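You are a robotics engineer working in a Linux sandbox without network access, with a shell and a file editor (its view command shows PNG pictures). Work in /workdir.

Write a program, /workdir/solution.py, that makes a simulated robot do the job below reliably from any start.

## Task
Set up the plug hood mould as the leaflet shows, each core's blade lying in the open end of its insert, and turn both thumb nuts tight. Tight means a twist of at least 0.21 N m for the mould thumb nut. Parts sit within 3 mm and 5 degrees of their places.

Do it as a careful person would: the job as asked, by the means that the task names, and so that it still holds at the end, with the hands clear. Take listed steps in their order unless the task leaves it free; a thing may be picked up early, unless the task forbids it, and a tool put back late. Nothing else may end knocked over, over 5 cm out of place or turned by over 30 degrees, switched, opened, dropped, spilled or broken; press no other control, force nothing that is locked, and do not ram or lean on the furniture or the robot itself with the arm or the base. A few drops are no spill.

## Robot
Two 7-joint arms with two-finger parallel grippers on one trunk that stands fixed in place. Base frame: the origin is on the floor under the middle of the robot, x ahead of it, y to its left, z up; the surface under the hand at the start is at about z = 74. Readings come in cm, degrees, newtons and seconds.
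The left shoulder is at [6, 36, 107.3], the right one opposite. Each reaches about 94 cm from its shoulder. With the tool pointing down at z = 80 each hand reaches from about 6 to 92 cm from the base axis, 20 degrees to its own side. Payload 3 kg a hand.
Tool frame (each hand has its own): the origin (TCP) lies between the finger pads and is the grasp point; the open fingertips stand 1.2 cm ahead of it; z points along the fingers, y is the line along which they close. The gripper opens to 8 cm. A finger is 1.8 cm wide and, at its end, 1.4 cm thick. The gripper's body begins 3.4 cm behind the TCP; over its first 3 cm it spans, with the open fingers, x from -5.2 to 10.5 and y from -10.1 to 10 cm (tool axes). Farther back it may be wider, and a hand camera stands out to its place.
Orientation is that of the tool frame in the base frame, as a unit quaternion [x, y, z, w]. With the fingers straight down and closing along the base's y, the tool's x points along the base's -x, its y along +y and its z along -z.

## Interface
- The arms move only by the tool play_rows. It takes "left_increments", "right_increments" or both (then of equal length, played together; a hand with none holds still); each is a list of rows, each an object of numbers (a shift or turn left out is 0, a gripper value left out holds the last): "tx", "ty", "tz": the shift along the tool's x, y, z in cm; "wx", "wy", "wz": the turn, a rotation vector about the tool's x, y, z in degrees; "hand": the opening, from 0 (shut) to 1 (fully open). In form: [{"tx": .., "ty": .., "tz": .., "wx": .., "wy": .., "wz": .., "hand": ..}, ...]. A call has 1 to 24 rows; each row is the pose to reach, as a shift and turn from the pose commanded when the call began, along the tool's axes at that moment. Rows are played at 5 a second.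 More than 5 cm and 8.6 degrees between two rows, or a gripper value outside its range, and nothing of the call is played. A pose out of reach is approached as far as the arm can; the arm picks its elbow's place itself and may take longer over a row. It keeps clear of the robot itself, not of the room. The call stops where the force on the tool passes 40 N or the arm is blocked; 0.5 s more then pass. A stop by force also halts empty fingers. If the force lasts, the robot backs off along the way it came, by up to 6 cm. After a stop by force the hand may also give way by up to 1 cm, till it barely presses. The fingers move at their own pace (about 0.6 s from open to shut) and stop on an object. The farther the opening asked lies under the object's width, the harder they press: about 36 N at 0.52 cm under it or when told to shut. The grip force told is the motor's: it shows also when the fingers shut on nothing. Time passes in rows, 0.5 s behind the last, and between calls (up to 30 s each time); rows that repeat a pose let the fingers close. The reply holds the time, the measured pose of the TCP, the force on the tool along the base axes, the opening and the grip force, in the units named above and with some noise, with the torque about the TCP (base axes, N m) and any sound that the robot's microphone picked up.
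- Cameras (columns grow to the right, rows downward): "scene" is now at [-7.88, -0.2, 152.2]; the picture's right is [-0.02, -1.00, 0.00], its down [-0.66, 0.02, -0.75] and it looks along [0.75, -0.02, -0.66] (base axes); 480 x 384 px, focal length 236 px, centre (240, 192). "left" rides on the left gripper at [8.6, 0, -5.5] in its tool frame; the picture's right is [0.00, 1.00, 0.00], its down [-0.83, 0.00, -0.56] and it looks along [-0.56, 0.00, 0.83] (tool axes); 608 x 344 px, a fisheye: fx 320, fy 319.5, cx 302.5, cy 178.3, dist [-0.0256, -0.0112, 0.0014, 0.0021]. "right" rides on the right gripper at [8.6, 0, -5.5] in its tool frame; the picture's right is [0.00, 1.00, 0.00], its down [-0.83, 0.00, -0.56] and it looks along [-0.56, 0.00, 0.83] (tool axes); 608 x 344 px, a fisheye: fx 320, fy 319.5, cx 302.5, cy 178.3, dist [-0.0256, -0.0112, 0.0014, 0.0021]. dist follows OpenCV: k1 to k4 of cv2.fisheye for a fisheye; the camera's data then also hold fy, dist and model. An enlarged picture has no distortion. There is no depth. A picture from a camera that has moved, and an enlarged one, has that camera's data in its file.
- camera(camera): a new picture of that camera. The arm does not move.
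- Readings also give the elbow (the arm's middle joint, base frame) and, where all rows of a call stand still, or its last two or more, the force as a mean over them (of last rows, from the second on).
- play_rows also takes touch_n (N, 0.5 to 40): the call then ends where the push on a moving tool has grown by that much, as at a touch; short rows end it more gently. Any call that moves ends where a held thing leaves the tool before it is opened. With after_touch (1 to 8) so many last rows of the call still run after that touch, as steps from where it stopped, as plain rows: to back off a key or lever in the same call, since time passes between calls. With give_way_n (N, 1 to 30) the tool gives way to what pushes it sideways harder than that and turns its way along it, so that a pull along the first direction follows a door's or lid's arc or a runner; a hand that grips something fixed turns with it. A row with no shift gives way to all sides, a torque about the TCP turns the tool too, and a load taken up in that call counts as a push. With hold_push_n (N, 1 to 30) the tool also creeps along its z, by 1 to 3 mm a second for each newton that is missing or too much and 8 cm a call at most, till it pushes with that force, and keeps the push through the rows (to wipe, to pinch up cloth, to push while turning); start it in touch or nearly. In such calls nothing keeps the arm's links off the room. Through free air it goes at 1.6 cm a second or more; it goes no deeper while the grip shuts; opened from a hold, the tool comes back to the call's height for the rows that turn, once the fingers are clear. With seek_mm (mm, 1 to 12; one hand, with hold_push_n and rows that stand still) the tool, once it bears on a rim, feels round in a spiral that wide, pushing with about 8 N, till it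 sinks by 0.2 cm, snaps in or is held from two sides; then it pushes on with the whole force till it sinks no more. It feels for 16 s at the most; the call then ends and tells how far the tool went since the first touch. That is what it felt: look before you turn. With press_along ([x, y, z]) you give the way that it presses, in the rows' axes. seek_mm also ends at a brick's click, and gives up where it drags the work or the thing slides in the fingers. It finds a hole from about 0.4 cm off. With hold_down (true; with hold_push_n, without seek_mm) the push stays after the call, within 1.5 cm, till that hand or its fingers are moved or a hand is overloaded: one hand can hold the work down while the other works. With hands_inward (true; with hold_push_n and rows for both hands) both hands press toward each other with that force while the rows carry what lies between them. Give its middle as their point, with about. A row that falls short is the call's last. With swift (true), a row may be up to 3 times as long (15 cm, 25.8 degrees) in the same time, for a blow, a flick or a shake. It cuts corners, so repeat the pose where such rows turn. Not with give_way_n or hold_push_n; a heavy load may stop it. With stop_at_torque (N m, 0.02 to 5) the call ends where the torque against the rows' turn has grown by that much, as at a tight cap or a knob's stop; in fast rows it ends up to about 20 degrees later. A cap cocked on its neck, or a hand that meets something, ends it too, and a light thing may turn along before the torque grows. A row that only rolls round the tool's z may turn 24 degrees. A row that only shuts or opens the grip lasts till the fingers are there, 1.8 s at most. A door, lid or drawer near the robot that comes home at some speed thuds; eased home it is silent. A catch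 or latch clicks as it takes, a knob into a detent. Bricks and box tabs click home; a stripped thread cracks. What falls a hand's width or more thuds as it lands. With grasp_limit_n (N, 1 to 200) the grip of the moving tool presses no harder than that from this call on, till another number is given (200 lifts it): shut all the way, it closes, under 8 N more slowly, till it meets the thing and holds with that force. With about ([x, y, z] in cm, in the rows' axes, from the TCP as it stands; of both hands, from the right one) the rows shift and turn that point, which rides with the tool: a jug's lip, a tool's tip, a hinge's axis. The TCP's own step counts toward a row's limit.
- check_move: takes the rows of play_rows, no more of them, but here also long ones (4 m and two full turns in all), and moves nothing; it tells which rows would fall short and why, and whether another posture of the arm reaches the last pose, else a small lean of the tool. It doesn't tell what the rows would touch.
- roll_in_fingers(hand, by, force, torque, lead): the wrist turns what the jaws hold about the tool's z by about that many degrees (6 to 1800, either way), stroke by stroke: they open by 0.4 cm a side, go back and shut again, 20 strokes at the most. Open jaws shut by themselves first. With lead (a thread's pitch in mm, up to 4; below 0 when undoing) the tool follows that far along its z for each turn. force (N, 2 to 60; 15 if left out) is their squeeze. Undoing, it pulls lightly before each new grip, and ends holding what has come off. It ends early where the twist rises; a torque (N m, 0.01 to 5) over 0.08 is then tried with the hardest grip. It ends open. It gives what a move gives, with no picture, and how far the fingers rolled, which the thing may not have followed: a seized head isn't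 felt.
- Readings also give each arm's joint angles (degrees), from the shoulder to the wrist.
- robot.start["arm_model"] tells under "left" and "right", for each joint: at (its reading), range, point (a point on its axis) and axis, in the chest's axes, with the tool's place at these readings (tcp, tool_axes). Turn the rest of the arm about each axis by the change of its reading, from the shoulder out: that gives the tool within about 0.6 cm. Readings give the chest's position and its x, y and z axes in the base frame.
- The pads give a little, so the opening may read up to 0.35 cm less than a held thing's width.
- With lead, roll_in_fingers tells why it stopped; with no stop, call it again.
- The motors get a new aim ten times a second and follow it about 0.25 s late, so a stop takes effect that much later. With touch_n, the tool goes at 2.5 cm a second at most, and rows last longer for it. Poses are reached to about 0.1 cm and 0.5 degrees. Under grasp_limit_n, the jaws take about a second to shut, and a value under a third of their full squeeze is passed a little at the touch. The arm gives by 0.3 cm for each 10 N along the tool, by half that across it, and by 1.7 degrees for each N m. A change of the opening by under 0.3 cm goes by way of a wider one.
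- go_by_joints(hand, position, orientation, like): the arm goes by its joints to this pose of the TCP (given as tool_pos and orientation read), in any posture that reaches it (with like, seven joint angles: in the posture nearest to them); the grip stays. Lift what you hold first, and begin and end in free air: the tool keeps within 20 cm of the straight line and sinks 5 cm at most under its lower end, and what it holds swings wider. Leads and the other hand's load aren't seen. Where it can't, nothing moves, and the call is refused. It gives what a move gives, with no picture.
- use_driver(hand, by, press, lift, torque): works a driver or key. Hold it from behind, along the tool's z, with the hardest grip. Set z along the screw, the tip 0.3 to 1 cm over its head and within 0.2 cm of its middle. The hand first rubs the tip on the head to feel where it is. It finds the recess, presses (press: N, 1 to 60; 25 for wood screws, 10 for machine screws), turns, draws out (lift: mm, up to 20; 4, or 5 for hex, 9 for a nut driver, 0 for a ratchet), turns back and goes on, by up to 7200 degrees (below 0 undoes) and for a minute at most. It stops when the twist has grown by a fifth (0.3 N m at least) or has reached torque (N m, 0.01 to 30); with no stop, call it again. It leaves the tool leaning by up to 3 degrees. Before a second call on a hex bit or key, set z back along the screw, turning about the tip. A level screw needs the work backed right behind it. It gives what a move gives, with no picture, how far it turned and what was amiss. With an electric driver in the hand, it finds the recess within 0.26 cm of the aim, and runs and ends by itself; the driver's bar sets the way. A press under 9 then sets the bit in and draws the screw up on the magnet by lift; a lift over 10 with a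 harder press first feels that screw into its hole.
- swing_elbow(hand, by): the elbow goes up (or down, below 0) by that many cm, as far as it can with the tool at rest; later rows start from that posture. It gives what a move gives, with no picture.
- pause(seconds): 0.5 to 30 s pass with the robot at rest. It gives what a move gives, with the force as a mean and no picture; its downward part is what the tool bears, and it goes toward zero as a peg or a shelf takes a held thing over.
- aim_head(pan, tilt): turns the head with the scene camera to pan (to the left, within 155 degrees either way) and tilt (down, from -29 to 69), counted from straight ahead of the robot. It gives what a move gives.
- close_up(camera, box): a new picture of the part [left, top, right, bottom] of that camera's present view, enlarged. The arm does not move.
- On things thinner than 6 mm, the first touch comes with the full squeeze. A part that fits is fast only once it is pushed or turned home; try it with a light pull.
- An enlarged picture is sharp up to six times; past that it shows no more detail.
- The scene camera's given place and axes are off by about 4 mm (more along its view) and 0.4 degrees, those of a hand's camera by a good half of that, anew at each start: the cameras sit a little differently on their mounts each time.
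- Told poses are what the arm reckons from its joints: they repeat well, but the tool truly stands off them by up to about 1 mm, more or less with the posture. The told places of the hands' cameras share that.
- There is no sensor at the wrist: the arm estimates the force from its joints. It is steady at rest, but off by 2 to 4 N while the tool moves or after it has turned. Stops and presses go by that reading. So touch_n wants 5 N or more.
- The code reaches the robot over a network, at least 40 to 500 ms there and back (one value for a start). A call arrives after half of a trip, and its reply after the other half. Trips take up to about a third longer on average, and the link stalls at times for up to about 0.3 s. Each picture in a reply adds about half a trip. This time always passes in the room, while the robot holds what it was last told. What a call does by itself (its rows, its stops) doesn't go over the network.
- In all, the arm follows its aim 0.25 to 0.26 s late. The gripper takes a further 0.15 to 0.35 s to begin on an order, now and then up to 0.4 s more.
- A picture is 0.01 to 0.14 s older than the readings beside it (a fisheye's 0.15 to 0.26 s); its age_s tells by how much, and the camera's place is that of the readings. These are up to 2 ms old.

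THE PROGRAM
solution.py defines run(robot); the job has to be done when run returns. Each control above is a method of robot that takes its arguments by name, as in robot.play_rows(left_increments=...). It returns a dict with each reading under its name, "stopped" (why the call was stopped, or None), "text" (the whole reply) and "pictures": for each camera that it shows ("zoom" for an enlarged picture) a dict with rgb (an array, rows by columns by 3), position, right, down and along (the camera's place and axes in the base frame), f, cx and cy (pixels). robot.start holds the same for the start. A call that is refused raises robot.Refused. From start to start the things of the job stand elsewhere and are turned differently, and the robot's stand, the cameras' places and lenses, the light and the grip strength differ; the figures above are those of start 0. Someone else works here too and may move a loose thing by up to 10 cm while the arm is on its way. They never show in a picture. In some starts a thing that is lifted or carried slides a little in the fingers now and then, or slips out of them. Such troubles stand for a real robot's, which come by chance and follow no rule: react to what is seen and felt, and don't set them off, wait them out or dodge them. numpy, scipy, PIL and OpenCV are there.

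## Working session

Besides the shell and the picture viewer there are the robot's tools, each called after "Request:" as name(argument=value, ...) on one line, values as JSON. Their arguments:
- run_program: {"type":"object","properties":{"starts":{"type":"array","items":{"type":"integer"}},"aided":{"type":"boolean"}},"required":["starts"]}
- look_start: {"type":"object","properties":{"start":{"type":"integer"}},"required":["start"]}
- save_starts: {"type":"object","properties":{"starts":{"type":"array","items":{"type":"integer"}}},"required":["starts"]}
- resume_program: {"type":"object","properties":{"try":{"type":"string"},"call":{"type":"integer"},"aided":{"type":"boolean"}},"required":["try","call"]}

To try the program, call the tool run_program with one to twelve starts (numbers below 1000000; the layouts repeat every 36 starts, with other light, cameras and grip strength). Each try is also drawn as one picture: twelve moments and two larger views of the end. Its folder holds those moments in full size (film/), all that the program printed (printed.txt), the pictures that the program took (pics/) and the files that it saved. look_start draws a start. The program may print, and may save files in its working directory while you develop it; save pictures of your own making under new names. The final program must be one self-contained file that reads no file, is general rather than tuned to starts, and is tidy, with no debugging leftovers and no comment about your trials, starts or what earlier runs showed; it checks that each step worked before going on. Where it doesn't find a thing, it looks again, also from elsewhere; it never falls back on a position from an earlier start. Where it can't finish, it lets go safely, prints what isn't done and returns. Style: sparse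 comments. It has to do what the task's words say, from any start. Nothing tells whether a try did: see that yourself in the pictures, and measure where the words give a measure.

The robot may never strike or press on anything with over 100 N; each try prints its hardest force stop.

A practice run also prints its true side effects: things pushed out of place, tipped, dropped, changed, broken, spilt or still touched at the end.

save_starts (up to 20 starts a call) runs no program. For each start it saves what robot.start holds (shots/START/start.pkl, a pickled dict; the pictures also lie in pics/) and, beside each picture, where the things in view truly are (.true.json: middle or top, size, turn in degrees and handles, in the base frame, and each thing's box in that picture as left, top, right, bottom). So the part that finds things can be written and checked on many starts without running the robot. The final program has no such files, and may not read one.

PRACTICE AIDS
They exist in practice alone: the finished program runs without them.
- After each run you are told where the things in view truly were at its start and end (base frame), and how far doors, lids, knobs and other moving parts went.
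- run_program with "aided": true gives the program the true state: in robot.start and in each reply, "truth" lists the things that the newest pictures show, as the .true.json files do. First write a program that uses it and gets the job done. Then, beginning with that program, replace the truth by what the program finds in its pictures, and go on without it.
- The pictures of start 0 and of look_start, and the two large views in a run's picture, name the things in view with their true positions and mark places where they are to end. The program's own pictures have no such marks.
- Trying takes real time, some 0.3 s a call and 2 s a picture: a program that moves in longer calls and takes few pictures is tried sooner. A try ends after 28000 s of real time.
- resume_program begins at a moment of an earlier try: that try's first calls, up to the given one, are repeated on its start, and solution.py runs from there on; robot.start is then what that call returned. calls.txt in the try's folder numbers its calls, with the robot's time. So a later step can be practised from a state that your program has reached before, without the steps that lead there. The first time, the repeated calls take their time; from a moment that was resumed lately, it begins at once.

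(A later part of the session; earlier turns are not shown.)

```bash
cd /workdir; cat src/f_plan.py
```

```text
# ---------------------------------------------------------------- planning

Seat = namedtuple("Seat", "kind pose depth")  # the pose on the bolster, and from how far above it the part is guided
Hold = namedtuple("Hold", "pose width cost slant")  # the tool in the part's frame, and its further slant while it closes
Move = namedtuple("Move", "cost arm thing hold pick opening target release way")  # way: seat, shift, drag or push

SEATS = [Seat(kind, shift(x, side * y, z), depth) for kind, x, y, z, depth in [
    ("brass insert", ROW_X, POCKET_Y[1], FLOOR, 1.0),
    ("copper insert", ROW_X, POCKET_Y[0], FLOOR, 1.0),
    ("wide core", SOCKET_X, POCKET_Y[1], FLOOR, 1.0),
    ("slim core", SOCKET_X, POCKET_Y[0], FLOOR, 1.0),
    ("guide pin", ROW_X, PIN_Y, FLOOR, 1.0),
    ("top plate", ROW_X, 0, PLATE_TOP - 1.6, 3.4),
    ("sprue bush", ROW_X, 0, PLATE_TOP - 1.1, 1.1),
    ("thumb nut", ROW_X, STUD_Y, PLATE_TOP, STUD_TOP - PLATE_TOP)] for side in (-1, 1)[:PARTS[kind]]]

# Two opposite faces of a part: a frame between them with y across, the width, their extent in x and z, the best point.
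Grip = namedtuple("Grip", "frame width face best cost")
CROSSWISE, LENGTHWISE, ENDWISE = np.eye(4), turn("z", 90), turn("x", 90)
POOR_HOLD = 2.6  # from this cost on, a part is rather drawn along the bench than lifted


def core_grips(blade):
    grips = [Grip(CROSSWISE, 1.6, (-0.8, 0.8, 0, 3.2), (0, 2.6), 0), Grip(LENGTHWISE, 1.6, (-0.8, 0.8, 3, 3.2), (0, 3.3), 0.7),
             Grip(shift(1.8) @ LENGTHWISE, 5.2, (-blade, blade, 1.9, 2.1), (0, 2), 0.7),
             Grip(shift(z=1.6) @ ENDWISE, 3.2, (-0.8, 0.8, -0.8, 0.8), (0, 0), 0.2)]
    for x in (3, 4.1):
        grips.append(Grip(CROSSWISE, 2 * blade, (2.8, 4.4, 1.9, 2.1), (x, 2), x / 2))
        grips.append(Grip(shift(z=2) @ ENDWISE, 0.48, (2.8, 4.4, -blade, blade), (x, 0), x / 3))
        for askew in (turn("z", angle) for angle in (-36, -24, -12, 12, 24, 36)):
            width = (2 * blade + 2.2 * abs(askew[1, 0])) / askew[0, 0]
            grips.append(Grip(shift(x) @ askew, width, (-0.2, 0.2, 1.8, 2.2), (0, 2), POOR_HOLD + x / 10))
    for askew in (turn("z", angle) for angle in (-45, -22, 22, 45)):
        grips.append(Grip(askew, 1.6 * np.abs(askew[0, :2]).sum(), (0, 0, 0.3, 3.1), (0, 2.5), 1.6))
    return grips


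INSERT_GRIPS = [Grip(LENGTHWISE, 4, (-1.2, 1.2, 0, 2), (0, 1.6), 0), Grip(CROSSWISE, 2.4, (-2, 2, 0, 2), (0, 1.6), 0.2),
                Grip(shift(z=1) @ ENDWISE, 2, (-2, 2, -1.2, 1.2), (0, 0), 0.8)]
GRIPS = {"brass insert": INSERT_GRIPS, "copper insert": INSERT_GRIPS, "wide core": core_grips(0.58),
         "slim core": core_grips(0.33), "guide pin": [Grip(CROSSWISE, 1.2, (0, 0, 0.3, 3.3), (0, 2.8), 0)],
         "top plate": [Grip(LENGTHWISE, 4.4, (x - 0.3, x + 0.3, 0.4, 1.3), (x, 1.5), abs(x) / 10) for x in (0, -7, 7, -11, 11)],
         "sprue bush": [Grip(CROSSWISE, 2.8, (0, 0, 1.1, 2.45), (0, 2.1), 0),
                        Grip(shift(z=1.23) @ ENDWISE, 2.45, (-0.5, 0.5, -0.5, 0.5), (0, 0), 0.8)],
         "thumb nut": [Grip(CROSSWISE, 3, (0, 0, 0.53, 1.57), (0, 1.4), 0),
                       Grip(shift(z=0.79) @ ENDWISE, 1.57, (-0.6, 0.6, -0.6, 0.6), (0, 0), 0.8)]}
PAD, PAD_HALF, HOVER, MOST_LEAN = 0.33, 0.875, 6.0, 68
TIGHT, ROOMY = np.array([0.06, 0.12, 0.1]), np.array([0.6, 2.0, 3.0])  # room for the fingers, the hand and the arm


def bite(pads, attitude, face):
    """How deeply square pads with these middles overlap the face."""
    low, high, axes = np.array(face[::2]), np.array(face[1::2]), attitude[:3:2, :3:2]
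    off, half = pads[..., ::2] - (low + high) / 2, (high - low) / 2
    return np.minimum(PAD_HALF + half @ np.abs(axes) - np.abs(off @ axes), PAD_HALF * np.abs(axes[0]).sum() + half - np.abs(off)).min(-1)


def holds_between(kind, floors, square, step):
    """Holds that keep the fingers above two planes of the part's frame: the surface it leaves and the one it goes to."""
    holds, ticks = [], np.arange(-22, 13) * 0.1
    offsets = grid([0] if square and kind in ("top plate", "thumb nut") else ticks[10:], [0], ticks)
    for grip in GRIPS[kind]:
        if abs(wrap(4 * heading(grip.frame))) > 1 and (square or floors[:, 2].min() < 0.99):
            continue  # a grip askew only serves to move a standing part
        points, planes = offsets + (grip.best[0], 0, grip.best[1]), floors @ grip.frame
        points = points[bite(points, np.eye(4), grip.face) > 0]
        heights, astray = points @ planes[:, :3].T + planes[:, 3], np.linalg.norm(points[:, ::2] - grip.best, axis=1)
        slants = [0] if square else np.arange(-22.5, 23, step) * (0.55 if grip.width > 2 else 1.3)
        for flip, pitch, slant in itertools.product((0, 180), np.arange(0, 360, step), slants):
            attitude = turn("z", flip) @ turn("y", pitch)
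            ups = planes[:, :3] @ (attitude @ turn("x", slant))[:3, :3]
            if ups[:, 2].max() > -np.cos(np.radians(MOST_LEAN)):
                continue
            free = heights + ((fingers(grip.width + 0.8 + 0.6 * bool(slant)) - UP * PAD) @ ups.T).min(0)
            uneven = grip.width / 2 * np.tan(np.radians(slant)) * attitude[:3, 2]
            depth = bite(np.array([points - uneven, points + uneven]), attitude, grip.face).min(0)
            cost = (grip.cost + 0.4 * astray + 3 * np.maximum(PAD_HALF - depth, 0) + (1 + abs(slant) / 15) * bool(slant)
                    + 2 * np.maximum(0.3 - free, 0).sum(1))
            cost[(free.min(1) < 0.13) | (depth < 0.39)] = np.inf
            if cost.min() < np.inf:
                half = turn("x", slant / 2)  # the part may or may not square itself to slanted pads
                holds += [Hold(grip.frame @ shift(*points[i]) @ attitude @ half @ shift(z=-PAD), grip.width, cost[i],
                               about(UP * PAD, half)) for i in {(cost - k * free.sum(1)).argmin() for k in (0, 0.8, 5)}]
    return holds


def lean_of(tools):
    return np.degrees(np.arccos(np.clip(-tools[..., 2, 2], -1, 1)))


def camera_dip(tool):
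    """The sine of the tool's lean toward its camera, which cannot tell depth when it looks along a surface."""
    return -tool[2, 0]


def alike(kind, pose):
    """The poses in which the part looks the same and has a level y axis if it is round."""
    if kind not in ROUND:
        return [pose, pose @ turn("z", 180)] if kind == "top plate" else [pose]
    if abs(pose[2, 2]) > 0.98:
        return [pose @ turn("z", spin - heading(pose)) for spin in range(0, 360, 15)]
    return [pose @ turn("z", np.degrees(np.arctan2(pose[2, 1], pose[2, 0])))]


def propped_poses(seats):
    """The poses on the bolster, the lowest first, in which the plate is borne on both sides of its middle."""
    blocks = [("bolster", np.eye(4))] + [(seat.kind, seat.pose) for seat in seats if seat.pose[1, 3] > 0]
    low, high = np.stack([carry(pose, solid[2:]) for kind, pose in blocks for solid in SHAPES[kind].solids], 1)[..., ::2]
    corners = [(2, 0, 0), (2.2, 0, 0.4), (2.2, 0, 1.6), (-2.2, 0, 1.6), (-2.2, 0, 0.4), (-2, 0, 0), (2, 0, 0)]
    section, poses = np.vstack([np.linspace(a, b, 30) for a, b in zip(corners, corners[1:])]), []
    for tilt, x in grid(range(0, 360, 5), np.arange(-7, 7, 0.12)):
        pose = shift(x) @ turn("y", tilt) @ shift(*-SHAPES["top plate"].middle)
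        xs, _, zs = carry(pose, section).T
        aside = np.maximum(np.maximum(low[:, 0] - xs[:, None], xs[:, None] - high[:, 0]), 0)
        rise = (((aside == 0) * high[:, 1]).max(1) - zs).max()
        gaps = np.hypot(aside, np.maximum(zs[:, None] + rise - high[:, 1], 0)).min(1)
        bearing = xs[np.minimum(gaps, zs + rise) < 0.12]
        if gaps.min() < 0.12 and bearing.min() + 0.15 < x < bearing.max() - 0.15:
            poses.append(shift(z=rise) @ pose)
    return np.array(sorted(poses, key=lambda pose: carry(pose, SHAPES["top plate"].middle)[2]))


def pushed(thing, point, slide):
    """The pose to which a push through the point slides and turns the part."""
    lever = np.cross(point - thing.middle, unit(slide))[2]
    spin = lever * np.linalg.norm(slide) / (thing.shape.radius ** 2 + lever ** 2)
    return shift(*slide) @ about(point, turn("z", np.degrees(spin) if abs(lever) > 3 else 0)) @ thing.pose


def easiest(moves):
    return min(filter(None, moves), key=lambda move: move.cost, default=None)


class Bench:
    """What is known to stand where, and the ways of the hands among it."""

    def __init__(self, arms):
        self.arms, self.active, self.shifts = arms, None, 0
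        self.level, self.bolster = BENCH_HEIGHT, None
        self.fixtures, self.loose, self.done = [], [], []
        self.setbacks = []  # for each one with the present part: the arm at work and the pose it was bound for

    @property
    def seated(self):
        return [Thing(seat.kind, self.bolster.pose @ seat.pose) for seat in self.done]

    @property
    def due(self):
        """The next part, as it is to sit."""
        seat = SEATS[len(self.done)]
        return Thing(seat.kind, self.bolster.pose @ seat.pose)

    @property
    def standing(self):
        return [self.bolster] + self.fixtures + self.seated

    def perched(self, thing):
        return thing.low[2] > self.level + 0.5

    def gap(self, points, things, limit):
        low, high = points.min(0), points.max(0)
        for thing in things:
            if max((low - thing.high).max(), (thing.low - high).max()) < max(limit, 0):
                limit = thing.gap(points, limit)
        return limit

    def room(self, tool, near, links, things, limits=ROOMY):
        hand = carry(tool, HAND)
        return np.array([self.gap(carry(tool, near), things, limits[0]),
                         self.gap(hand, things, min(limits[1], hand[:, 2].min() - self.level)),
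                         self.gap(links, things, min(limits[2] + LINK_RADIUS, links[:, 2].min() - self.level)) - LINK_RADIUS])

    def effort(self, arm, tool, part, openings, others):
        """How awkward it is to have the fingers round the part there, and the best of the openings."""
        def fits(opening):
            tips = carry(tool, fingers(opening))
            return tips[:, 2].min() >= self.level + 0.12 and self.gap(tips, others, 0.1) > TIGHT[0] and part.gap(tips, 0.2) >= 0.12

        best, hand = (np.inf, None), carry(tool, HAND)
        if (hand[:, 2].min() < self.level + TIGHT[1] or not any(map(fits, openings))
                or self.gap(hand, others + [part], TIGHT[1]) < TIGHT[1]):
            return best
        distance, angle = separation(arm.pose, tool)
        seed = arm.joints if distance < 9 and angle < 20 else None
        joints = arm.posture(tool, seed)
        if joints is None or arm.posture(shift(z=HOVER) @ tool, seed) is None:
            return best
        failures = sum(who is arm and np.less(separation(where, tool), (8, 12)).all() for who, where in self.setbacks)
        for rank, opening in enumerate(openings):
            if not fits(opening):
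                continue
            room = self.room(tool, fingers(opening), arm.links(joints), others)
            if (room > TIGHT).all():
                cramp = 1.5 * ((1 - room / ROOMY) ** 2).sum() + 20 * max(0.55 - room[1:].min(), 0)
                best = min(best, (arm.strain(joints) + cramp + 0.15 * rank + max(failures - 1, 0), opening))
            if room[0] >= ROOMY[0] or (room[1:] <= TIGHT[1:]).any():
                break
        return best

    def screened(self, arm, tool, part):
        """Whether something stands between the hand's camera and the part."""
        eye, top = carry(tool @ arm.mount, (0, 0, 0)) + 3 * UP, np.array([[*part.middle[:2], part.high[2] - 0.3]])
        return any(other.gap(top, 1) > 0.65 and other.hides(top, eye, 0.6)[0] for other in self.standing)

    def others(self, thing):
        return self.standing + [other for other in self.loose if other is not thing]

    def landing(self, arm, thing, hold, start, targets):
        """The easiest target for a held part: the effort, the target and the opening that lets go."""
        best = np.inf, None, None
        for turning, i in sorted((separation(start, pose @ hold.pose)[1] / 600, i) for i, pose in enumerate(targets)):
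            if turning < best[0] and arm.reaches(targets[i] @ hold.pose):
                effort, release = self.effort(arm, targets[i] @ hold.pose, Thing(thing.kind, targets[i]),
                                              hold.width + np.array([1.2, 0.7, 0.4]), self.others(thing))
                if effort + turning < best[0]:
                    effort += 2 * self.screened(arm, targets[i] @ hold.pose, Thing(thing.kind, targets[i]))
                if effort + turning < best[0]:
                    best = effort + turning, targets[i], release
        return best

    def transfer(self, thing, targets, floor, way, ceiling=np.inf, step=7.5):
        """The easiest move with one grip to any of the targets, which are all tilted alike, if it costs under ceiling."""
        starts, options, best = np.array(alike(thing.kind, thing.pose)), [], None
        floors = np.array([starts[0][2] - (0, 0, 0, thing.low[2]), targets[0][2] - (0, 0, 0, floor)])
        most = {"thumb nut": 1, "top plate": 8}.get(thing.kind, 62) if way == "seat" else MOST_LEAN
        for hold in holds_between(thing.kind, floors, way == "seat", step):
            picks, ends = starts[:(len(starts) + 1) // 2] @ hold.pose @ hold.slant, np.array(targets) @ hold.pose
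            leans = np.array([lean_of(picks[0]), lean_of(ends[0])])
            if leans[1] > most or abs(hold.pose[1, 3]) > 3 and way != "drag":
                continue
            grazing = 15 * max(camera_dip(ends[0]) - 0.4, 0)
            cost = hold.cost + (leans / 60 + (leans / 50) ** 2).sum() + ((leans[1] / 32) ** 2 + grazing if way == "seat" else 2.5)
            options += [(cost + 0.3 * (arm is not self.active), arm, hold, picks[arm.reaches(picks)])
                        for arm in self.arms if arm.reaches(picks).any() and arm.reaches(ends).any()]
        others = self.others(thing)
        for cost, arm, hold, picks in sorted(options, key=lambda option: option[0]):
            if cost >= ceiling:
                break
            if thing.shape.gap(carry(hold.pose @ inverse(hold.slant), fingers(hold.width + 0.5)), 0.1) < 0.1:
                continue
            ways = []
            for tool in picks:
                effort, opening = self.effort(arm, tool, thing, hold.width + np.array([2.2, 1.4, 0.8]), others)
                ways.append((cost + effort + separation(arm.pose, tool)[1] / 400, tool, opening))
            cost, pick, opening = min(ways, key=lambda option: option[0])
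            effort, target, release = self.landing(arm, thing, hold, pick, targets if cost < ceiling else [])
            if cost + effort < ceiling:
                best = Move(cost + effort, arm, thing, hold, pick, opening, target, release, way)
                ceiling = 0.93 * best.cost
        return best

    def free_poses(self, thing, attitude):
        """Poses at a free spot in front of the bolster, or beside it."""
        others, long = self.others(thing), thing.kind == "top plate"
        outline = grid([0], np.linspace(-12, 12, 13) if long else [0], [1])
        spots = carry(self.bolster.pose, grid(np.arange(-22, 5, 2), np.arange(-24, 25, 2), [0]))
        wish = 0.8 * carry(self.bolster.pose, (-18, 0, 0)) + 0.2 * thing.middle
        spot = max(spots, key=lambda at: 8 * self.gap(at + outline, others, 6) + 3 * self.gap(at + outline, self.standing, 13)
                   - np.linalg.norm(at - wish))
        poses = [resting(thing.kind, turn("z", yaw) @ attitude) for yaw in range(0, 360, 180 if long else 15)]
        least = min(pose[0, 2] for pose in poses)  # a lying part is stood up most easily with its top toward the robot
        return [shift(spot[0], spot[1], self.level) @ pose for pose in poses if pose[0, 2] < least + 1.1]

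    def slid_poses(self, thing, distance):
        """The poses that the part can be drawn to, that far toward the robot."""
        if self.perched(thing):
            return []
        others, outline = self.others(thing), carry(thing.pose, thing.shape.points)
        slides = [distance * turn("z", bearing)[:3, 0] for bearing in (180, 155, 205, 130, 230, 105, 255)]
        return [shift(*slide) @ thing.pose for slide in slides if self.gap(outline + slide, [self.bolster], 3) > 1.2
                and all(self.gap(outline + t * slide, others, 1) > 0.5 for t in np.linspace(0.2, 1, 6))]

    def seating(self, thing, seat):
        floor = seat.pose[2, 3] + self.level + (seat.depth if seat.depth < 2 else 0)
        return self.transfer(thing, alike(thing.kind, self.bolster.pose @ seat.pose), floor, "seat")

    def relocation(self, thing, attitude, **search):
        return self.transfer(thing, self.free_poses(thing, attitude), self.level, "shift", **search)

    def drag(self, thing, seat):
        """A move that draws the plate nearer by one end, if it can to where its middle is within reach."""
        moves, place = [], self.loose.index(thing)
        for target in (pose for distance in (9, 7, 5.5, 4, 2.5) for pose in self.slid_poses(thing, distance)):
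            move = self.transfer(thing, [target], self.level, "drag")
            if move:
                self.loose[place] = Thing(thing.kind, target)
                after = self.seating(self.loose[place], seat) or self.relocation(self.loose[place], np.eye(4))
                self.loose[place] = thing
                moves.append(move._replace(cost=move.cost + (after.cost if after else target[0, 3])))
        return easiest(moves)

    def dragged(self, move):
        """The same grip, used to draw the part out into the open without lifting it, where there is room for that."""
        thing, options = move.thing, [(np.inf, move)]
        for target in (pose for distance in (9, 6, 3.5) for pose in self.slid_poses(thing, distance)):
            slide = target[:3, 3] - thing.pose[:3, 3]
            efforts = [self.effort(move.arm, shift(*part) @ move.pick, Thing(thing.kind, shift(*part) @ thing.pose), [move.opening],
                                   self.others(thing))[0] for part in np.linspace(slide / 6, slide, 6)]
            gain = slide @ unit(carry(self.bolster.pose, (-18, 0, 0)) - thing.middle)
            options.append((np.mean(efforts) - gain, move._replace(target=target, release=move.opening, way="drag")))
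        return min(options, key=lambda option: option[0])[1]

    def push(self, thing, point, slide, opening, cost, height=0.3):
        """A move in which the shut fingers, or one finger of the open hand, slide the part along."""
        best, others = None, self.others(thing)
        for pitch, askew, side in itertools.product((0, -15, 15, -30, 30, -45, 45), (0, -12, 12), (1, -1)):
            pick = turn("z", np.degrees(np.arctan2(slide[1], slide[0])) + 90 * side + askew) @ DOWN @ turn("y", pitch)
            pick[:3, 3] = point - carry(pick, (0, side * opening / 2, PAD))
            pick[2, 3] += self.level + height - carry(pick, fingers(opening))[:, 2].min()
            tips = carry(pick, fingers(opening))
            pusher, backs = tips[(tips - point) @ unit(slide) < 4], np.outer(np.arange(thing.shape.radius + 3, -1, -0.15), -unit(slide))
            back = next((way for way in backs if thing.gap(pusher + way, 1) < 0.55), None)
            if back is None or thing.kind != "top plate" and thing.gap((tips + back)[tips[:, 2] < self.level + height + 0.7], 1) > 0.7:
                continue  # pushed so high up, it would tip over
            pick = shift(*back) @ pick
            for arm in (arm for arm in self.arms if arm.reaches(pick)):
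                least = total = cost + abs(pitch) / 45 + abs(askew) / 30
                for part in np.linspace(0, 1.05 * slide, int(np.linalg.norm(slide) / 1.5) + 2):
                    total = max(total, least + self.effort(arm, shift(*part) @ pick, Thing(thing.kind, shift(*part) @ thing.pose),
                                                           [opening], others)[0])
                    if total >= (best.cost if best else np.inf):
                        break
                else:
                    best = Move(total, arm, thing, Hold(inverse(thing.pose) @ pick, opening, 0, np.eye(4)), pick, opening,
                                shift(*slide) @ thing.pose, opening, "push")
        return best

    def rake(self, thing):
        """A push that draws the part out toward the open."""
        slides = [(pose - thing.pose)[:3, 3] for pose in self.slid_poses(thing, 7) + self.slid_poses(thing, 3.5)]
        bulk, inward = carry(thing.pose, thing.shape.skin.mean(0)), unit(carry(self.bolster.pose, (-18, 0, 0)) - thing.middle)
        return easiest(self.push(thing, bulk, slide, 8, 6 - 0.35 * slide @ inward) for slide in slides)

    def shove(self, thing):
        """A push that takes a part off the bolster's side or, if no finger gets in between, along it till it sticks out."""
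        moves, others, outline = [], self.others(thing), carry(thing.pose, thing.shape.points)
        if self.bolster.gap(outline, 3) > 2.2:
            return None
        least = min(self.gap(outline, others, 1), 0.4) - 0.3
        for way in (self.bolster.pose[:3, :3] @ turn("z", bearing)[:3, 0] for bearing in range(0, 360, 90)):
            edge = (carry(self.bolster.pose, self.bolster.shape.corners) @ way).max()
            outward = thing.middle @ way > edge
            for lever in np.array([0, -1, 1]) * (0.86 * thing.shape.radius if outward else 0.8):
                distance = 3.5 + abs(lever) / 5 if outward else edge + 4 - (outline @ way).max()
                point = thing.middle + lever * np.cross(UP, way)
                if distance > 1 and all(self.gap(carry(pushed(thing, point, part), thing.shape.points), others, 1) > least
                                        for part in np.linspace(0, distance * way, 12)):
                    moves.append(self.push(thing, point, distance * way, 0.2, (6 if outward else 10) + (distance + abs(lever)) / 5))
        return easiest(moves)

    def dislodge(self, thing):
        """A push that sweeps a part off what it has landed on."""
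        others = [other for other in self.others(thing) if other.high[2] > thing.low[2] + 0.5 and other is not self.bolster]
        outline, tall = carry(thing.pose, thing.shape.points), thing.high[2] - thing.low[2]
        least = min(self.gap(outline, others, 1), 0.2) - 0.3
        ways = [turn("z", heading(self.bolster.pose) + bearing)[:3, 0] for bearing in range(0, 360, 45)]
        return easiest(self.push(thing, thing.middle + lever * np.cross(UP, way), 4.5 * way, 0.2, 10 + 2 * way[0] - depth + abs(lever),
                                 thing.high[2] - depth - self.level)
                       for way in ways if all(self.gap(outline + part, others, 1) > least for part in np.linspace(0, 4.5 * way, 10))
                       for depth in (0.3, 0.6, tall - 0.4) for lever in (0, -1.7, 1.7))

    def righting(self, thing, attitude, ceiling=np.inf):
        """A move that turns the part to the attitude, or so nearly that it settles there when let go."""
        best, tilting = None, swing(attitude[2, :3], alike(thing.kind, thing.pose)[0][2, :3])
        for short in (0, 7.5, 15)[:1 if np.linalg.norm(tilting) < 1.2 else 2 if thing.kind == "guide pin" else 3]:
            move = self.relocation(thing, attitude @ twist(np.r_[0, 0, 0, -np.radians(short) * unit(tilting)]), ceiling=ceiling - short / 4)
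            if move:
                best, ceiling = move, move.cost + short / 4
        return best

    def plan(self, thing, seat):
        """A move to the seat or, where no grip suits both ends, to a spot from which it goes better."""
        aloft = self.perched(thing)
        if thing.kind == "top plate" and not aloft and self.bolster.gap(thing.middle[None], 5) < 4.2 and (move := self.shove(thing)):
            return move
        move = self.seating(thing, seat)
        if not move or move.cost > 3:
            move = self.righting(thing, np.eye(4), move.cost - 1.5 * self.shifts if move else np.inf) or move
        if thing.kind == "top plate" and thing.tilt < 5 and (not move or move.cost > 7):
            return move if aloft else self.drag(thing, seat) or move or self.shove(thing)
        sides = [("y", 90), ("y", -90)] if thing.kind in ROUND else [("x", 90), ("x", -90), ("y", -90)]
        for side in sides + [("y", 180)] * int(thing.tilt < 172) if thing.tilt > 110 else ():
            move = move or self.righting(thing, turn(*side))
        if not move or thing.tilt < 5 and move.cost > 9:
            attitude = alike(thing.kind, thing.pose)[0]
            move = (not move and self.relocation(thing, attitude, ceiling=9)
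                    or self.relocation(thing, attitude, ceiling=move.cost if move else np.inf, step=2.5) or move)
        if not move or move.hold.cost >= POOR_HOLD and angle_between(move.target[2, :3], thing.pose[2, :3]) < 5:
            move = easiest([move and self.dragged(move), self.rake(thing)])
        return move or (self.dislodge(thing) if aloft else self.shove(thing))

    def route(self, arm, goal, near):
        """Poses that take the tool to the goal, as low as clears everything. near: the fingers and their load."""
        start, end = arm.pose, arm.posture(goal)
        if end is None:
            raise Setback("a pose is out of reach")
        roll = -arm.sign * np.degrees(end[6] - arm.joints[6] + (end[4] * np.cos(end[5]) - arm.joints[4] * np.cos(arm.joints[5])))
        front = carry(self.bolster.pose, (-6, 8 * arm.sign, 12))
        best = np.inf, None
        for via in (None, start[:3, 3], goal[:3, 3], (start[:3, 3] + goal[:3, 3]) / 2, front):
            corners = [start, start.copy(), goal.copy(), goal]
            if via is not None:
                corners[1][:3, 3] = corners[2][:3, 3] = via
            poses = [start] + [pose for a, b, hint in zip(corners, corners[1:], (None, roll, None))
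                               if not np.allclose(a, b) for pose in between(a, b, 2.5, 7, hint)]
            best = min(best, self.lifted(arm, poses, near), key=lambda option: option[0])
            if best[0] < 12:
                break
        if best[1] is None:
            raise Setback("there is no clear way for the arm")
        return best[1]

    def lifted(self, arm, poses, near):
        """Raises the poses over what is in the way. Gives a cost and the raised path."""
        things, wish = self.standing + self.loose, np.array([1.5, 2.0, 2.0])
        joints, lifts, squeeze = arm.joints, [], 0
        for i, pose in enumerate(poses):
            joints = arm.posture(pose, joints)
            if joints is None:
                return np.inf, None
            links, tried = arm.links(joints), []
            least = max(self.level + 4.6 - carry(pose, near)[:, 2].min(), 0)
            for lift in least + np.array([0, 1, 2, 3, 4, 5.5, 7, 9, 12, 15, 18, 22]):
                room = self.room(shift(z=lift) @ pose, near, links + UP * lift, things, wish)
                if room.min() > (0.3 if 0 < i < len(poses) - 1 else 0):
                    tried.append((lift + 16 * (1 - room / wish).max() ** 2, lift))
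                if tried and min(tried)[0] < lift + 1:
                    break
            if not tried:
                return np.inf, None
            lifts.append(min(tried)[1])
            squeeze = max(squeeze, min(tried)[0] - lifts[-1])
        apart = np.abs(np.subtract.outer(np.arange(len(poses)), np.arange(len(poses))))
        lifts = np.maximum((np.array(lifts) - 0.7 * np.maximum(apart - 1, 0)).max(1), 0)
        path = [poses[0]] + [shift(z=lift) @ pose for lift, pose in zip(lifts, poses)] + [poses[-1]]
        return (lifts.max() + 2 * squeeze + len(poses) / 15,
                [pose for a, b in zip(path, path[1:]) for pose in between(a, b, 2.8)])
```

```bash
cd /workdir; cat src/h_run.py
```

```text
# ---------------------------------------------------------------- the job

STROKE, TIGHT_TORQUE = 285, 0.3
THREAD_RUN = 0.75  # a nut slides down its stud to this height above the plate, where the thread takes
NUT_TOOL = shift(z=2.05) @ DOWN  # high enough for the fingertips to pass over the guide pin
TAPS = [radius * turn("z", angle)[:2, 0] for radius, step in ((0, 360), (0.13, 60), (0.25, 30)) for angle in range(0, 360, step)]
EMPTY, MOST_SETBACKS = 0.15, 24


class Job(Scout):
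    def __init__(self, robot):
        super().__init__(robot)
        self.move, self.fumbles = None, 0  # the move in hand, and the attempts at putting its part down again
        self.nut = None  # a nut that is on its stud but not tight yet: the arm, its final pose, and how far it has to go

    def hover_over(self, arm, move):
        """A pose above the grip from which to look, shifted aside where things are close."""
        joints, others = arm.posture(move.pick), self.others(move.thing)

        def ease(offset):
            pose = shift(*offset) @ move.pick
            room = self.room(pose, fingers(5), arm.links(joints) + offset, others)
            return (room / ROOMY).min() - 0.1 * np.hypot(*offset[:2]) + (arm.posture(pose) is not None)

        offsets = grid([0, -1, 1], [0, -1, 1], [HOVER])
        return shift(*offsets[0] if joints is None else max(offsets, key=ease)) @ move.pick

    def approach(self, things, planner):
        """Brings a hand over the easiest of the things. Gives the move to make with it, or None."""
        for looks in range(5):
            move = easiest(map(planner, things))
            if not move:
                return None
            distance, angle = separation(move.arm.pose, shift(z=HOVER) @ move.pick)
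            if not looks or distance > 2.5 or angle > 17:
                self.travel(move.arm, self.hover_over(move.arm, move), max(move.opening, 5))
                if looks < 3:
                    things = [self.inspect(move.arm, move.thing)]
                    if not things[0]:
                        raise Setback(f"the {move.thing.kind} is not where it was seen")
                    continue
            return move

    def next_move(self, seat):
        things = [thing for thing in self.loose if thing.kind == seat.kind]
        if not things:
            raise Setback(f"no {seat.kind} is in sight")
        things = [thing for thing in things if self.perched(thing) and self.bolster.gap(thing.middle[None], 5) < 5] or things
        move = self.approach(things, lambda thing: self.plan(thing, seat))
        if not move:
            neighbours = [other for other in self.loose if any(0 < np.linalg.norm(other.middle - thing.middle) - 1
                                                               < thing.shape.radius + 5 for thing in things)]
            move = self.approach(neighbours, lambda thing: self.relocation(thing, alike(thing.kind, thing.pose)[0]))
        if not move:
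            self.decoys += [thing.middle for thing in things]
            self.inspected = [thing for thing in self.inspected if thing not in things]
            raise Setback(f"no {seat.kind} is within reach")
        return move

    def check_grip(self):
        hold = self.move.hold
        if not EMPTY < self.move.arm.opening < hold.width + 0.3 + 3 * abs(hold.slant[1, 2]):
            raise Setback(f"the {self.move.thing.kind} is not in the fingers")

    def pick(self, move):
        arm, thing, self.move, self.fumbles = move.arm, move.thing, move, 0
        above = self.hover_over(arm, move)
        arm.play(between(arm.pose, above, 1) + [above] * 3, move.opening)
        for height, stride in ((3, 0.5), (0, 0.5), (0, 0.2)):
            if height or separation(arm.pose, move.pick)[0] > 0.25:
                arm.feel(shift(z=height) @ move.pick, stride, 8)
        if separation(arm.pose, move.pick)[0] > 0.25:
            raise Setback(f"the fingers met something on the way to the {thing.kind}")
        arm.glide(move.pick)
        self.loose.remove(thing)
        if move.way == "push":
            return
        arm.set_opening(0)
        self.check_grip()
        off = untwist(inverse(arm.pose) @ move.pick) * (1, 0, 1, 0, 1, 0)
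        self.load = Thing(thing.kind, twist(off) @ inverse(move.hold.pose))
        if move.way != "drag":
            arm.glide(shift(z=3) @ arm.pose, 1)
            self.check_grip()

    def let_go(self, arm, opening):
        arm.set_opening(opening)
        self.load = None
        arm.glide(shift(z=HOVER) @ arm.pose, 0.8)

    def set_down(self, arm, target, release):
        self.travel(arm, shift(z=1.5) @ target @ inverse(self.load.pose))
        spins = range(-45, 46, 3) if "core" in self.load.kind else ()
        self.regard_load(arm, arm.look(carry(arm.pose, self.load.middle), 7), [], spins)
        goal = target @ inverse(self.load.pose)
        arm.glide(shift(z=0.8) @ goal, 0.5)
        arm.lower(shift(z=0.1) @ goal, 0.05)
        self.loose.append(Thing(self.load.kind, target))
        self.inspected.append(self.loose[-1])
        self.let_go(arm, release)

    def draw_near(self, move):
        move.arm.feel(shift(*move.target[:2, 3] - move.thing.pose[:2, 3], 0.05) @ move.arm.pose, 0.5, 15)
        slide = (move.arm.pose - move.pick)[:3, 3] * (1, 1, 0)
        pose = shift(*slide) @ move.thing.pose
        if move.way == "push":
            move.arm.glide(shift(*-0.5 * unit(slide)) @ move.arm.pose)
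            pose = pushed(move.thing, move.pick[:3, 3], slide - 0.5 * unit(slide))
        self.loose.append(Thing(move.thing.kind, pose))
        self.let_go(move.arm, move.release)

    def insert(self, move, seat):
        """Lowers the held part into its seat. Gives the seat's pose as this hand sees it and how far short it stopped."""
        arm, place = move.arm, inverse(self.bolster.pose) @ move.target
        home, entered = {"top plate": (0.2, 0.3), "thumb nut": (1, 1.6)}.get(seat.kind, (0.12, 0.4))
        self.travel(arm, shift(z=seat.depth + 1.1) @ move.target @ inverse(self.load.pose))
        for taps in (1, 1, 7, len(TAPS)):
            target = self.aim(arm, seat) @ place
            goal, planned = target @ inverse(self.load.pose), move.target @ move.hold.pose
            if (camera_dip(goal) > max(camera_dip(planned), 0) + 0.3 or np.greater(separation(goal, planned), (0.4, 3)).any()
                    and not self.effort(arm, goal, Thing(seat.kind, target), [move.release], self.others(None))[1]):
                raise Setback(f"the {seat.kind} has slid in the fingers")
            for tap in TAPS[:taps] if separation(arm.pose, goal)[1] < 2.5 else ():
                arm.glide(shift(*tap, seat.depth + 0.3) @ goal, 0.4)
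                short = arm.lower(shift(*tap) @ goal, home)
                self.check_grip()
                note("short", arm.pose[:3, 3] - goal[:3, 3], tap)
                if short < entered:
                    return shift(*tap) @ target, short
                if short > seat.depth + 0.6 and taps > 1:
                    raise Setback(f"something lies in the place of the {seat.kind}")
                arm.glide(shift(z=seat.depth + 0.4 - short) @ arm.pose, 0.4)
            arm.glide(shift(z=seat.depth + 0.9) @ goal, 0.5)
        raise Setback(f"the {seat.kind} does not go in")

    def install(self, seat):
        move = self.next_move(seat)
        self.pick(move)
        if move.way == "seat":
            target, short = self.insert(move, seat)
            if seat.kind == "thumb nut":
                if short < THREAD_RUN / 2:
                    raise Setback("the thumb nut meets no thread")
                self.nut, self.load = (move.arm, target, min(short, THREAD_RUN)), None
                return
            self.let_go(move.arm, move.release)
            seated, seen = self.view_seat(move.arm, seat)
            if not seated:
                self.loose += [seen] if seen else []
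                self.inspected.append(seen)
                raise Setback(f"the {seat.kind} does not sit in its place")
            self.tick_off(seat)
        elif move.way == "shift":
            self.set_down(move.arm, move.target, move.release)
        else:
            self.draw_near(move)
        self.shifts += move.way != "seat"
        if self.shifts > 5:
            raise Setback(f"no good grip on the {seat.kind} is found")

    def tighten(self, seat):
        """Runs the nut down in long strokes, then turns it until the wrist feels it tight."""
        arm, target, short = self.nut

        def tool(rise):
            return shift(*target[:3, 3] + UP * max(rise, 0)) @ turn("z", heading(arm.pose @ DOWN)) @ NUT_TOOL

        def stroke(degrees, rise, stride):
            arm.roll(arm.roll_to_middle() - degrees / 2, 4)
            arm.glide(tool(rise))
            arm.set_opening(0)
            if arm.opening < 2:
                self.nut = None
                raise Setback("the thumb nut is not on its stud")
            arm.roll(degrees, 0, stride)

        if separation(arm.pose, tool(short))[0] > 2:
            target = self.due.pose
            self.travel(arm, tool(HOVER), 5)
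            target = self.aim(arm, seat) @ seat.pose
            arm.glide(tool(3))
            for _ in range(2):
                arm.feel(tool(short), 0.4)
            if separation(arm.pose, tool(short))[0] > 0.3:
                raise Setback("the fingers met something on the way to the thumb nut")
        for done in range(int(short / (THREAD_PITCH * STROKE / 360))):
            self.nut = arm, target, short - (done + 1) * THREAD_PITCH * STROKE / 360
            stroke(STROKE, self.nut[2] - 0.1, 20)
        for _ in range(6):
            arm.roll(arm.roll_to_middle(), 4)
            arm.glide(tool(0))
            if arm.turn_until(TIGHT_TORQUE):
                break
        else:
            arm.set_opening(0)
            if not arm.feel(shift(z=3) @ arm.pose, 0.3):
                self.nut, self.load = None, Thing(seat.kind, inverse(NUT_TOOL))
            raise Setback("the thumb nut does not get tight")
        stroke(70, 0, 10)
        self.let_go(arm, 4.2)
        if not self.view_seat(arm, seat)[0]:
            self.nut = arm, target, 0.3
            raise Setback("the thumb nut is not down on the plate")
        self.nut = None
        self.tick_off(seat)

    def tick_off(self, seat):
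        self.done.append(seat)
        self.setbacks, self.shifts, self.decoys = [], 0, []
        if all(other.kind != seat.kind for other in SEATS[len(self.done):]):
            self.lost_at = None

    def unload(self, arm):
        """Puts the held part on the bench: as it was meant to stand, else as it lay before, else as it hangs."""
        held, hold = Thing(self.load.kind, arm.pose @ self.load.pose), self.move.hold._replace(pose=inverse(self.load.pose))
        plumb = twist(np.r_[0, 0, 0, swing(arm.pose[:3, 2], -UP)]) @ held.pose
        for attitude in (self.move.target, self.move.thing.pose, plumb)[self.fumbles:]:
            targets = self.free_poses(held, attitude)
            for rise, wider in ((0, 0), (0.7, 0), (0.7, 1.5)):
                _, target, release = self.landing(arm, held, hold._replace(width=hold.width + wider), arm.pose, shift(z=rise) @ targets)
                if release:
                    self.fumbles += 1
                    return self.set_down(arm, shift(z=-rise) @ target, release)
        self.lost_at = held.middle
        arm.feel(shift(z=self.level - held.low[2]) @ arm.pose, 0.3)
        return self.let_go(arm, arm.opening + 1.2)

    def free_hand(self):
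        """Puts down whatever the working hand holds and takes the hand away."""
        arm = self.active
        if not arm:
            return
        arm.rest()
        if arm.opening < EMPTY:
            self.load, self.lost_at = None, arm.pose[:3, 3]
        if not self.load and arm.opening > EMPTY and arm.squeeze > 5:
            arm.set_opening(arm.opening + 1)
        if arm.pose[2, 3] < self.level + 9:
            arm.feel(shift(z=3.5) @ arm.pose, 0.5, 20)
        if self.load:
            self.unload(arm)
        self.park()

    def recover(self, seat):
        """Looks the bench over again, with the hands' cameras too where a part is missing or doubtful."""
        earlier_loss = self.lost_at
        self.free_hand()
        self.survey(self.overview(), None if self.nut else seat.kind)
        guesses = [thing for thing in self.loose if thing.kind == seat.kind]
        doubtful = [thing for thing in guesses if thing not in self.inspected and (thing.score < 0.48 or len(self.decoys) > 1)]
        missing = sum(other.kind == seat.kind for other in SEATS[len(self.done):]) > len(guesses) - len(doubtful)
        if missing and not self.nut and (len(self.setbacks) % 2 or not guesses or self.lost_at is not earlier_loss):
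            self.loose = [thing for thing in self.loose if thing not in doubtful]
            if not self.search(seat.kind, self.bolster.middle if self.lost_at is None else self.lost_at):
                self.loose += doubtful
                if not guesses or len(self.setbacks) % 9 == 0:
                    self.decoys = []  # one of them may have been the part after all

    def work(self):
        troubled = False
        while len(self.done) < len(SEATS) and len(self.setbacks) < MOST_SETBACKS:
            seat = SEATS[len(self.done)]
            try:
                if self.head_mend is None:
                    self.begin()
                elif troubled:
                    self.recover(seat)
                elif self.nut:
                    self.tighten(seat)
                else:
                    self.install(seat)
                troubled = False
            except (Setback, self.robot.Refused) as trouble:
                print(f"Setback with the {seat.kind}: {trouble}")
                self.setbacks.append((self.active, self.bound_for))
                troubled = True

    def finish(self):
        for _ in range(3):
            try:
                self.free_hand()
            except (Setback, self.robot.Refused) as trouble:
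                print(f"Setback while clearing the hands: {trouble}")
        left = [seat.kind for seat in SEATS[len(self.done):]]
        print("Not done: " + ", ".join(left) if left else "The mould is set up and both thumb nuts are tight.")


def run(robot):
    job = Job(robot)
    try:
        job.work()
    finally:
        job.finish()
```

```bash
cd /workdir; cat src/d_find.py
```

```text
# ---------------------------------------------------------------- searching

COARSE = (0.5, 0.35, 0.25, 0.15, 0.1)


def best_of(things, count):
    return sorted(things, key=lambda thing: -thing.score)[:count]


def scan(view, kind, attitudes, centre, half, known=(), step=0.25):
    """Likely places within a rectangle on a level surface, clear of the known things."""
    cell = min(24 * step, max(half))
    cells = grid(*[(np.arange(np.ceil(h / cell)) - (np.ceil(h / cell) - 1) / 2) * 2 * cell for h in half], [0])
    found = [thing for at in cells for thing in clear_of(known, sweep_around(view, kind, attitudes, centre + at, cell, step, 15), 3, 0.45)]
    return [thing for thing in found if (np.abs(thing.middle - centre)[:2] < np.add(half, 0.3)).all()]


def find_fixture(view, kind, yaws, centre, half, known=(), least=0.33, **freedom):
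    attitudes = [turn("z", yaw) for yaw in yaws]
    rough = clear_of(known, best_of(scan(view, kind, attitudes, centre, half, step=0.5), 30), 3)
    nearer = [thing for r in rough for thing in sweep_around(view, kind, attitudes, r.pose[:3, 3], 2.5, count=2)]
    found = best_of([settle([view], thing, reaches=COARSE, **freedom) for thing in best_of(nearer, 4)], 1)
    return found[0] if found and found[0].score > least else None


def find_leaflets(view, bolster):
    """The leaflets are the white sheets that lean back behind the work."""
    white = cv2.morphologyEx(view.rgb.min(2), cv2.MORPH_CLOSE, np.ones((5, 5)))
    white /= np.percentile(white, 97)
    slope, across, up = turn("y", 30), np.linspace(-20, 20, 14), np.linspace(0.5, 12, 7)
    inside = carry(slope, np.vstack([grid([0], across, [0.35]), grid([0], [-20.65, 20.65], up)]))
    outside = np.vstack([grid([-0.5], across, [0]), carry(slope, grid([0], [-21.35, 21.35], up))])
    places = grid(np.arange(12, 42, 0.4), np.arange(-75, 40, 0.4), [0])
    inner, outer = (sample(white, view.project(carry(bolster.pose, places[:, None] + p))) for p in (inside, outside))
    contrast, found = np.clip((inner - outer) / 0.15, -1, 1).mean(1) * np.median(inner, axis=1), []
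    while contrast.max() > 0.36 and len(found) < 2:
        place = places[contrast.argmax()]
        found.append(settle([view], Thing("leaflet", bolster.pose @ shift(*place)), reaches=(1.2, 0.8) + COARSE))
        contrast[np.abs(places[:, 1] - place[1]) < 42] = 0
    return found


def overlap(a, b, depth=0.25):
    if np.linalg.norm(a.middle - b.middle) > a.shape.radius + b.shape.radius:
        return False
    return any(one.gap(carry(other.pose, np.vstack([other.shape.points, other.shape.skin])), 0) < -depth
               for one, other in ((a, b), (b, a)))


def agree(a, b):
    return np.linalg.norm(a.middle - b.middle) < 0.6 and abs(a.tilt - b.tilt) < 10 and abs(a.pose[:3, 2] @ b.pose[:3, 2]) > 0.98


def clear_of(known, things, count=None, depth=0.25):
    return list(itertools.islice((thing for thing in things if not any(overlap(thing, other, depth) for other in known)), count))


def reversals(things):
    """An insert or a pin has much the same outline both ways round."""
    things = [thing for thing in things if thing.score > 0.25]
    return ([Thing(t.kind, about(t.middle, turn("z", 180)) @ t.pose) for t in things if "insert" in t.kind]
            + [Thing(t.kind, t.pose @ about(t.shape.middle, turn("x", 180))) for t in things if t.kind == "guide pin"])


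def shading(view, pin, across, along):
    """The brightness at these distances across and along the pin."""
    axes = unit(np.cross(pin.pose[:3, 2], pin.middle - view.eye)), pin.pose[:3, 2]
    return sample(view.tone, view.project(pin.middle + grid(across, along) @ axes).reshape(len(across), -1, 2)).mean(2)


def glint(view, pin):
    """From 0 to 1, how plainly a bright streak runs along the pin and ends with it."""
    tones = shading(view, pin, np.linspace(-0.7, 0.7, 15), np.r_[np.linspace(-1.3, 1.3, 7), -2.8, 2.8])
    profile = np.median(tones[:, :7], axis=1)
    peak = 3 + profile[3:-3].argmax()
    return ramp(tones[peak, :7].min() - max(profile[:peak].min(), profile[peak:].min(), *tones[peak, 7:]), 0.5, 2.5)


def pin_score(view, pin, known):
    """Two edges of something else go on beyond the pin's ends, and lack the sheen of a lying pin between them."""
    echo = max(support(view, Thing(pin.kind, pin.pose @ shift(z=z)), known)[0] for z in (-3, 3))
    sheen = np.ptp(np.median(shading(view, pin, np.linspace(-0.33, 0.33, 7), np.linspace(-1.2, 1.2, 9)), axis=1))
    sheen /= max(np.linalg.norm(np.cross(pin.pose[:3, 2], unit(pin.middle - view.eye))), 0.65)
    return (pin.score + 0.1 - 0.7 * echo) * (0.6 + 0.4 * ramp(sheen, 0.6, 1.5) if 45 < pin.tilt < 135 else 1)


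def candidates(view, kind, rests, centre, half, known, count=8):
    """Fitted guesses for a part on a level surface, clear of the known things."""
    found = []
    for rest in rests:
        rough = best_of(scan(view, kind, attitudes_of(kind, rest), centre, half, known), 60)
        for thing in rough:
            thing.score *= colour_match(view, thing)
        found += [settle([view], thing, known) for thing in best_of(rough, count)]
    found += [settle([view], thing, known) for thing in reversals(found)]
    for pin in found if kind == "guide pin" else ():
        pin.score = pin_score(view, pin, known)
    return found


def tumbled(views, kind, centre, span, known):
    """Fitted guesses for a part that leans on something, at any angle, near the centre."""
    attitudes, found = [], []
    for tilt in range(15, 180, 15):
        spins = [0] if kind in ROUND else np.linspace(0, 360, 4 * round(5 * np.sin(np.radians(tilt))), endpoint=False)
        attitudes += [turn("z", yaw) @ turn("y", tilt) @ turn("z", spin) @ shift(*-SHAPES[kind].middle)
                      for yaw in range(0, 360, 15) for spin in spins]
    for view in views:
        rough = [thing for first in range(11) for thing in sweep_around(view, kind, attitudes[first::11], centre, span, 0.3, 6)]
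        for thing in rough:
            thing.score *= colour_match(view, thing)
        found += [settle(views, thing, known, COARSE, 0.5, 0.15) for thing in best_of(discounted([view], rough, known), 16)]
    flips = [Thing(kind, thing.pose @ about(thing.shape.middle, turn("z", end) @ turn("x", side)))
             for thing in best_of(found, 3) for end in (0, 180) for side in range(0, 360, 90 if "insert" in kind else 180)]
    found += [settle(views, thing, known, rise=0.3, lean=0.1) for thing in flips]
    return [thing for thing in clear_of([other for other in known if other.kind not in ("bolster", "top plate")], found)
            if abs(thing.middle[2] - centre[2]) < 2 and any(other.gap(carry(thing.pose, thing.shape.corners), 1) < 0.5 for other in known)]


def discounted(views, things, known):
    """Lowers the scores of guesses by what they owe to the edges of known things."""
    def marks(view, thing):
        others = [other for other in known if other is not thing and in_line(view.eye, thing, other)]
        _, pixels, normals, lengths, _ = traced(view, thing.shape, inverse(view.pose) @ thing.pose, others)
        return np.c_[pixels, 5 * normals[:, 0] ** 2 - 5 * normals[:, 1] ** 2, 10 * normals.prod(1)], lengths

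    for view in views:
        taken = KDTree(np.vstack([marks(view, other)[0] for other in known]))
        for thing in things:
            mine, lengths = marks(view, thing)
            owed = 0.5 * lengths @ (taken.query(mine)[0] < 1 + 0.16 * view.scale(thing.middle))
            thing.score -= owed / (lengths.sum() + 0.4) / len(views)
            thing.evidence -= owed / np.sqrt(len(views))
    return things


def convincing(thing):
    return thing.evidence > {"top plate": 15, "guide pin": 2.4 if thing.tilt > 10 else 1.2}.get(thing.kind, 5)


def choose(found, wanted, eye, least=0.3, odds_of_fallen=0.7):
    """The most plausible of the guesses: none in another's place, and no more of a kind than are wanted."""
    def clash(a, b):
        alike = abs(a.shape.radius - b.shape.radius) < 3
        return overlap(a, b) or alike and np.linalg.norm(np.cross(a.middle - b.middle, unit(a.middle - eye))) < 0.9

    def merit(thing):
        share = 0.8 if thing.kind == "top plate" else thing.score  # its plain top would also fit its ribbed underside
        return thing.evidence * share * (1 if thing.tilt < 10 else odds_of_fallen)

    chosen = []
    for thing in sorted(found, key=merit, reverse=True):
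        if (thing.score > least and thing.evidence > 1 and sum(other.kind == thing.kind for other in chosen) < wanted[thing.kind]
                and not any(clash(thing, other) for other in chosen)):
            chosen.append(thing)
    return chosen


def calibrate(views, sightings, bolster, mount_spread, bolster_spread):
    """The error of a camera's mount and the bolster's pose, from views and where each of them put the bolster."""
    spread, corners = np.r_[mount_spread, bolster_spread], bolster.shape.corners[:8]

    def model(x):
        return [(view, bolster.shape, inverse(view.told @ twist(x[:6])) @ bolster.pose @ twist(x[6:]), ()) for view in views]

    def misfit(x):
        return np.concatenate([(view.pixels(carry(seen, corners)) - view.project(carry(sighting.pose, corners))).ravel()
                               for (view, _, seen, _), sighting in zip(model(x), sightings)] + [3 * x / spread])

    x = adjust(model, spread, (0.25, 0.15, 0.1, 0.07), least_squares(misfit, np.zeros(12), x_scale=spread).x)
    return twist(x[:6]), Thing("bolster", bolster.pose @ twist(x[6:]))
```

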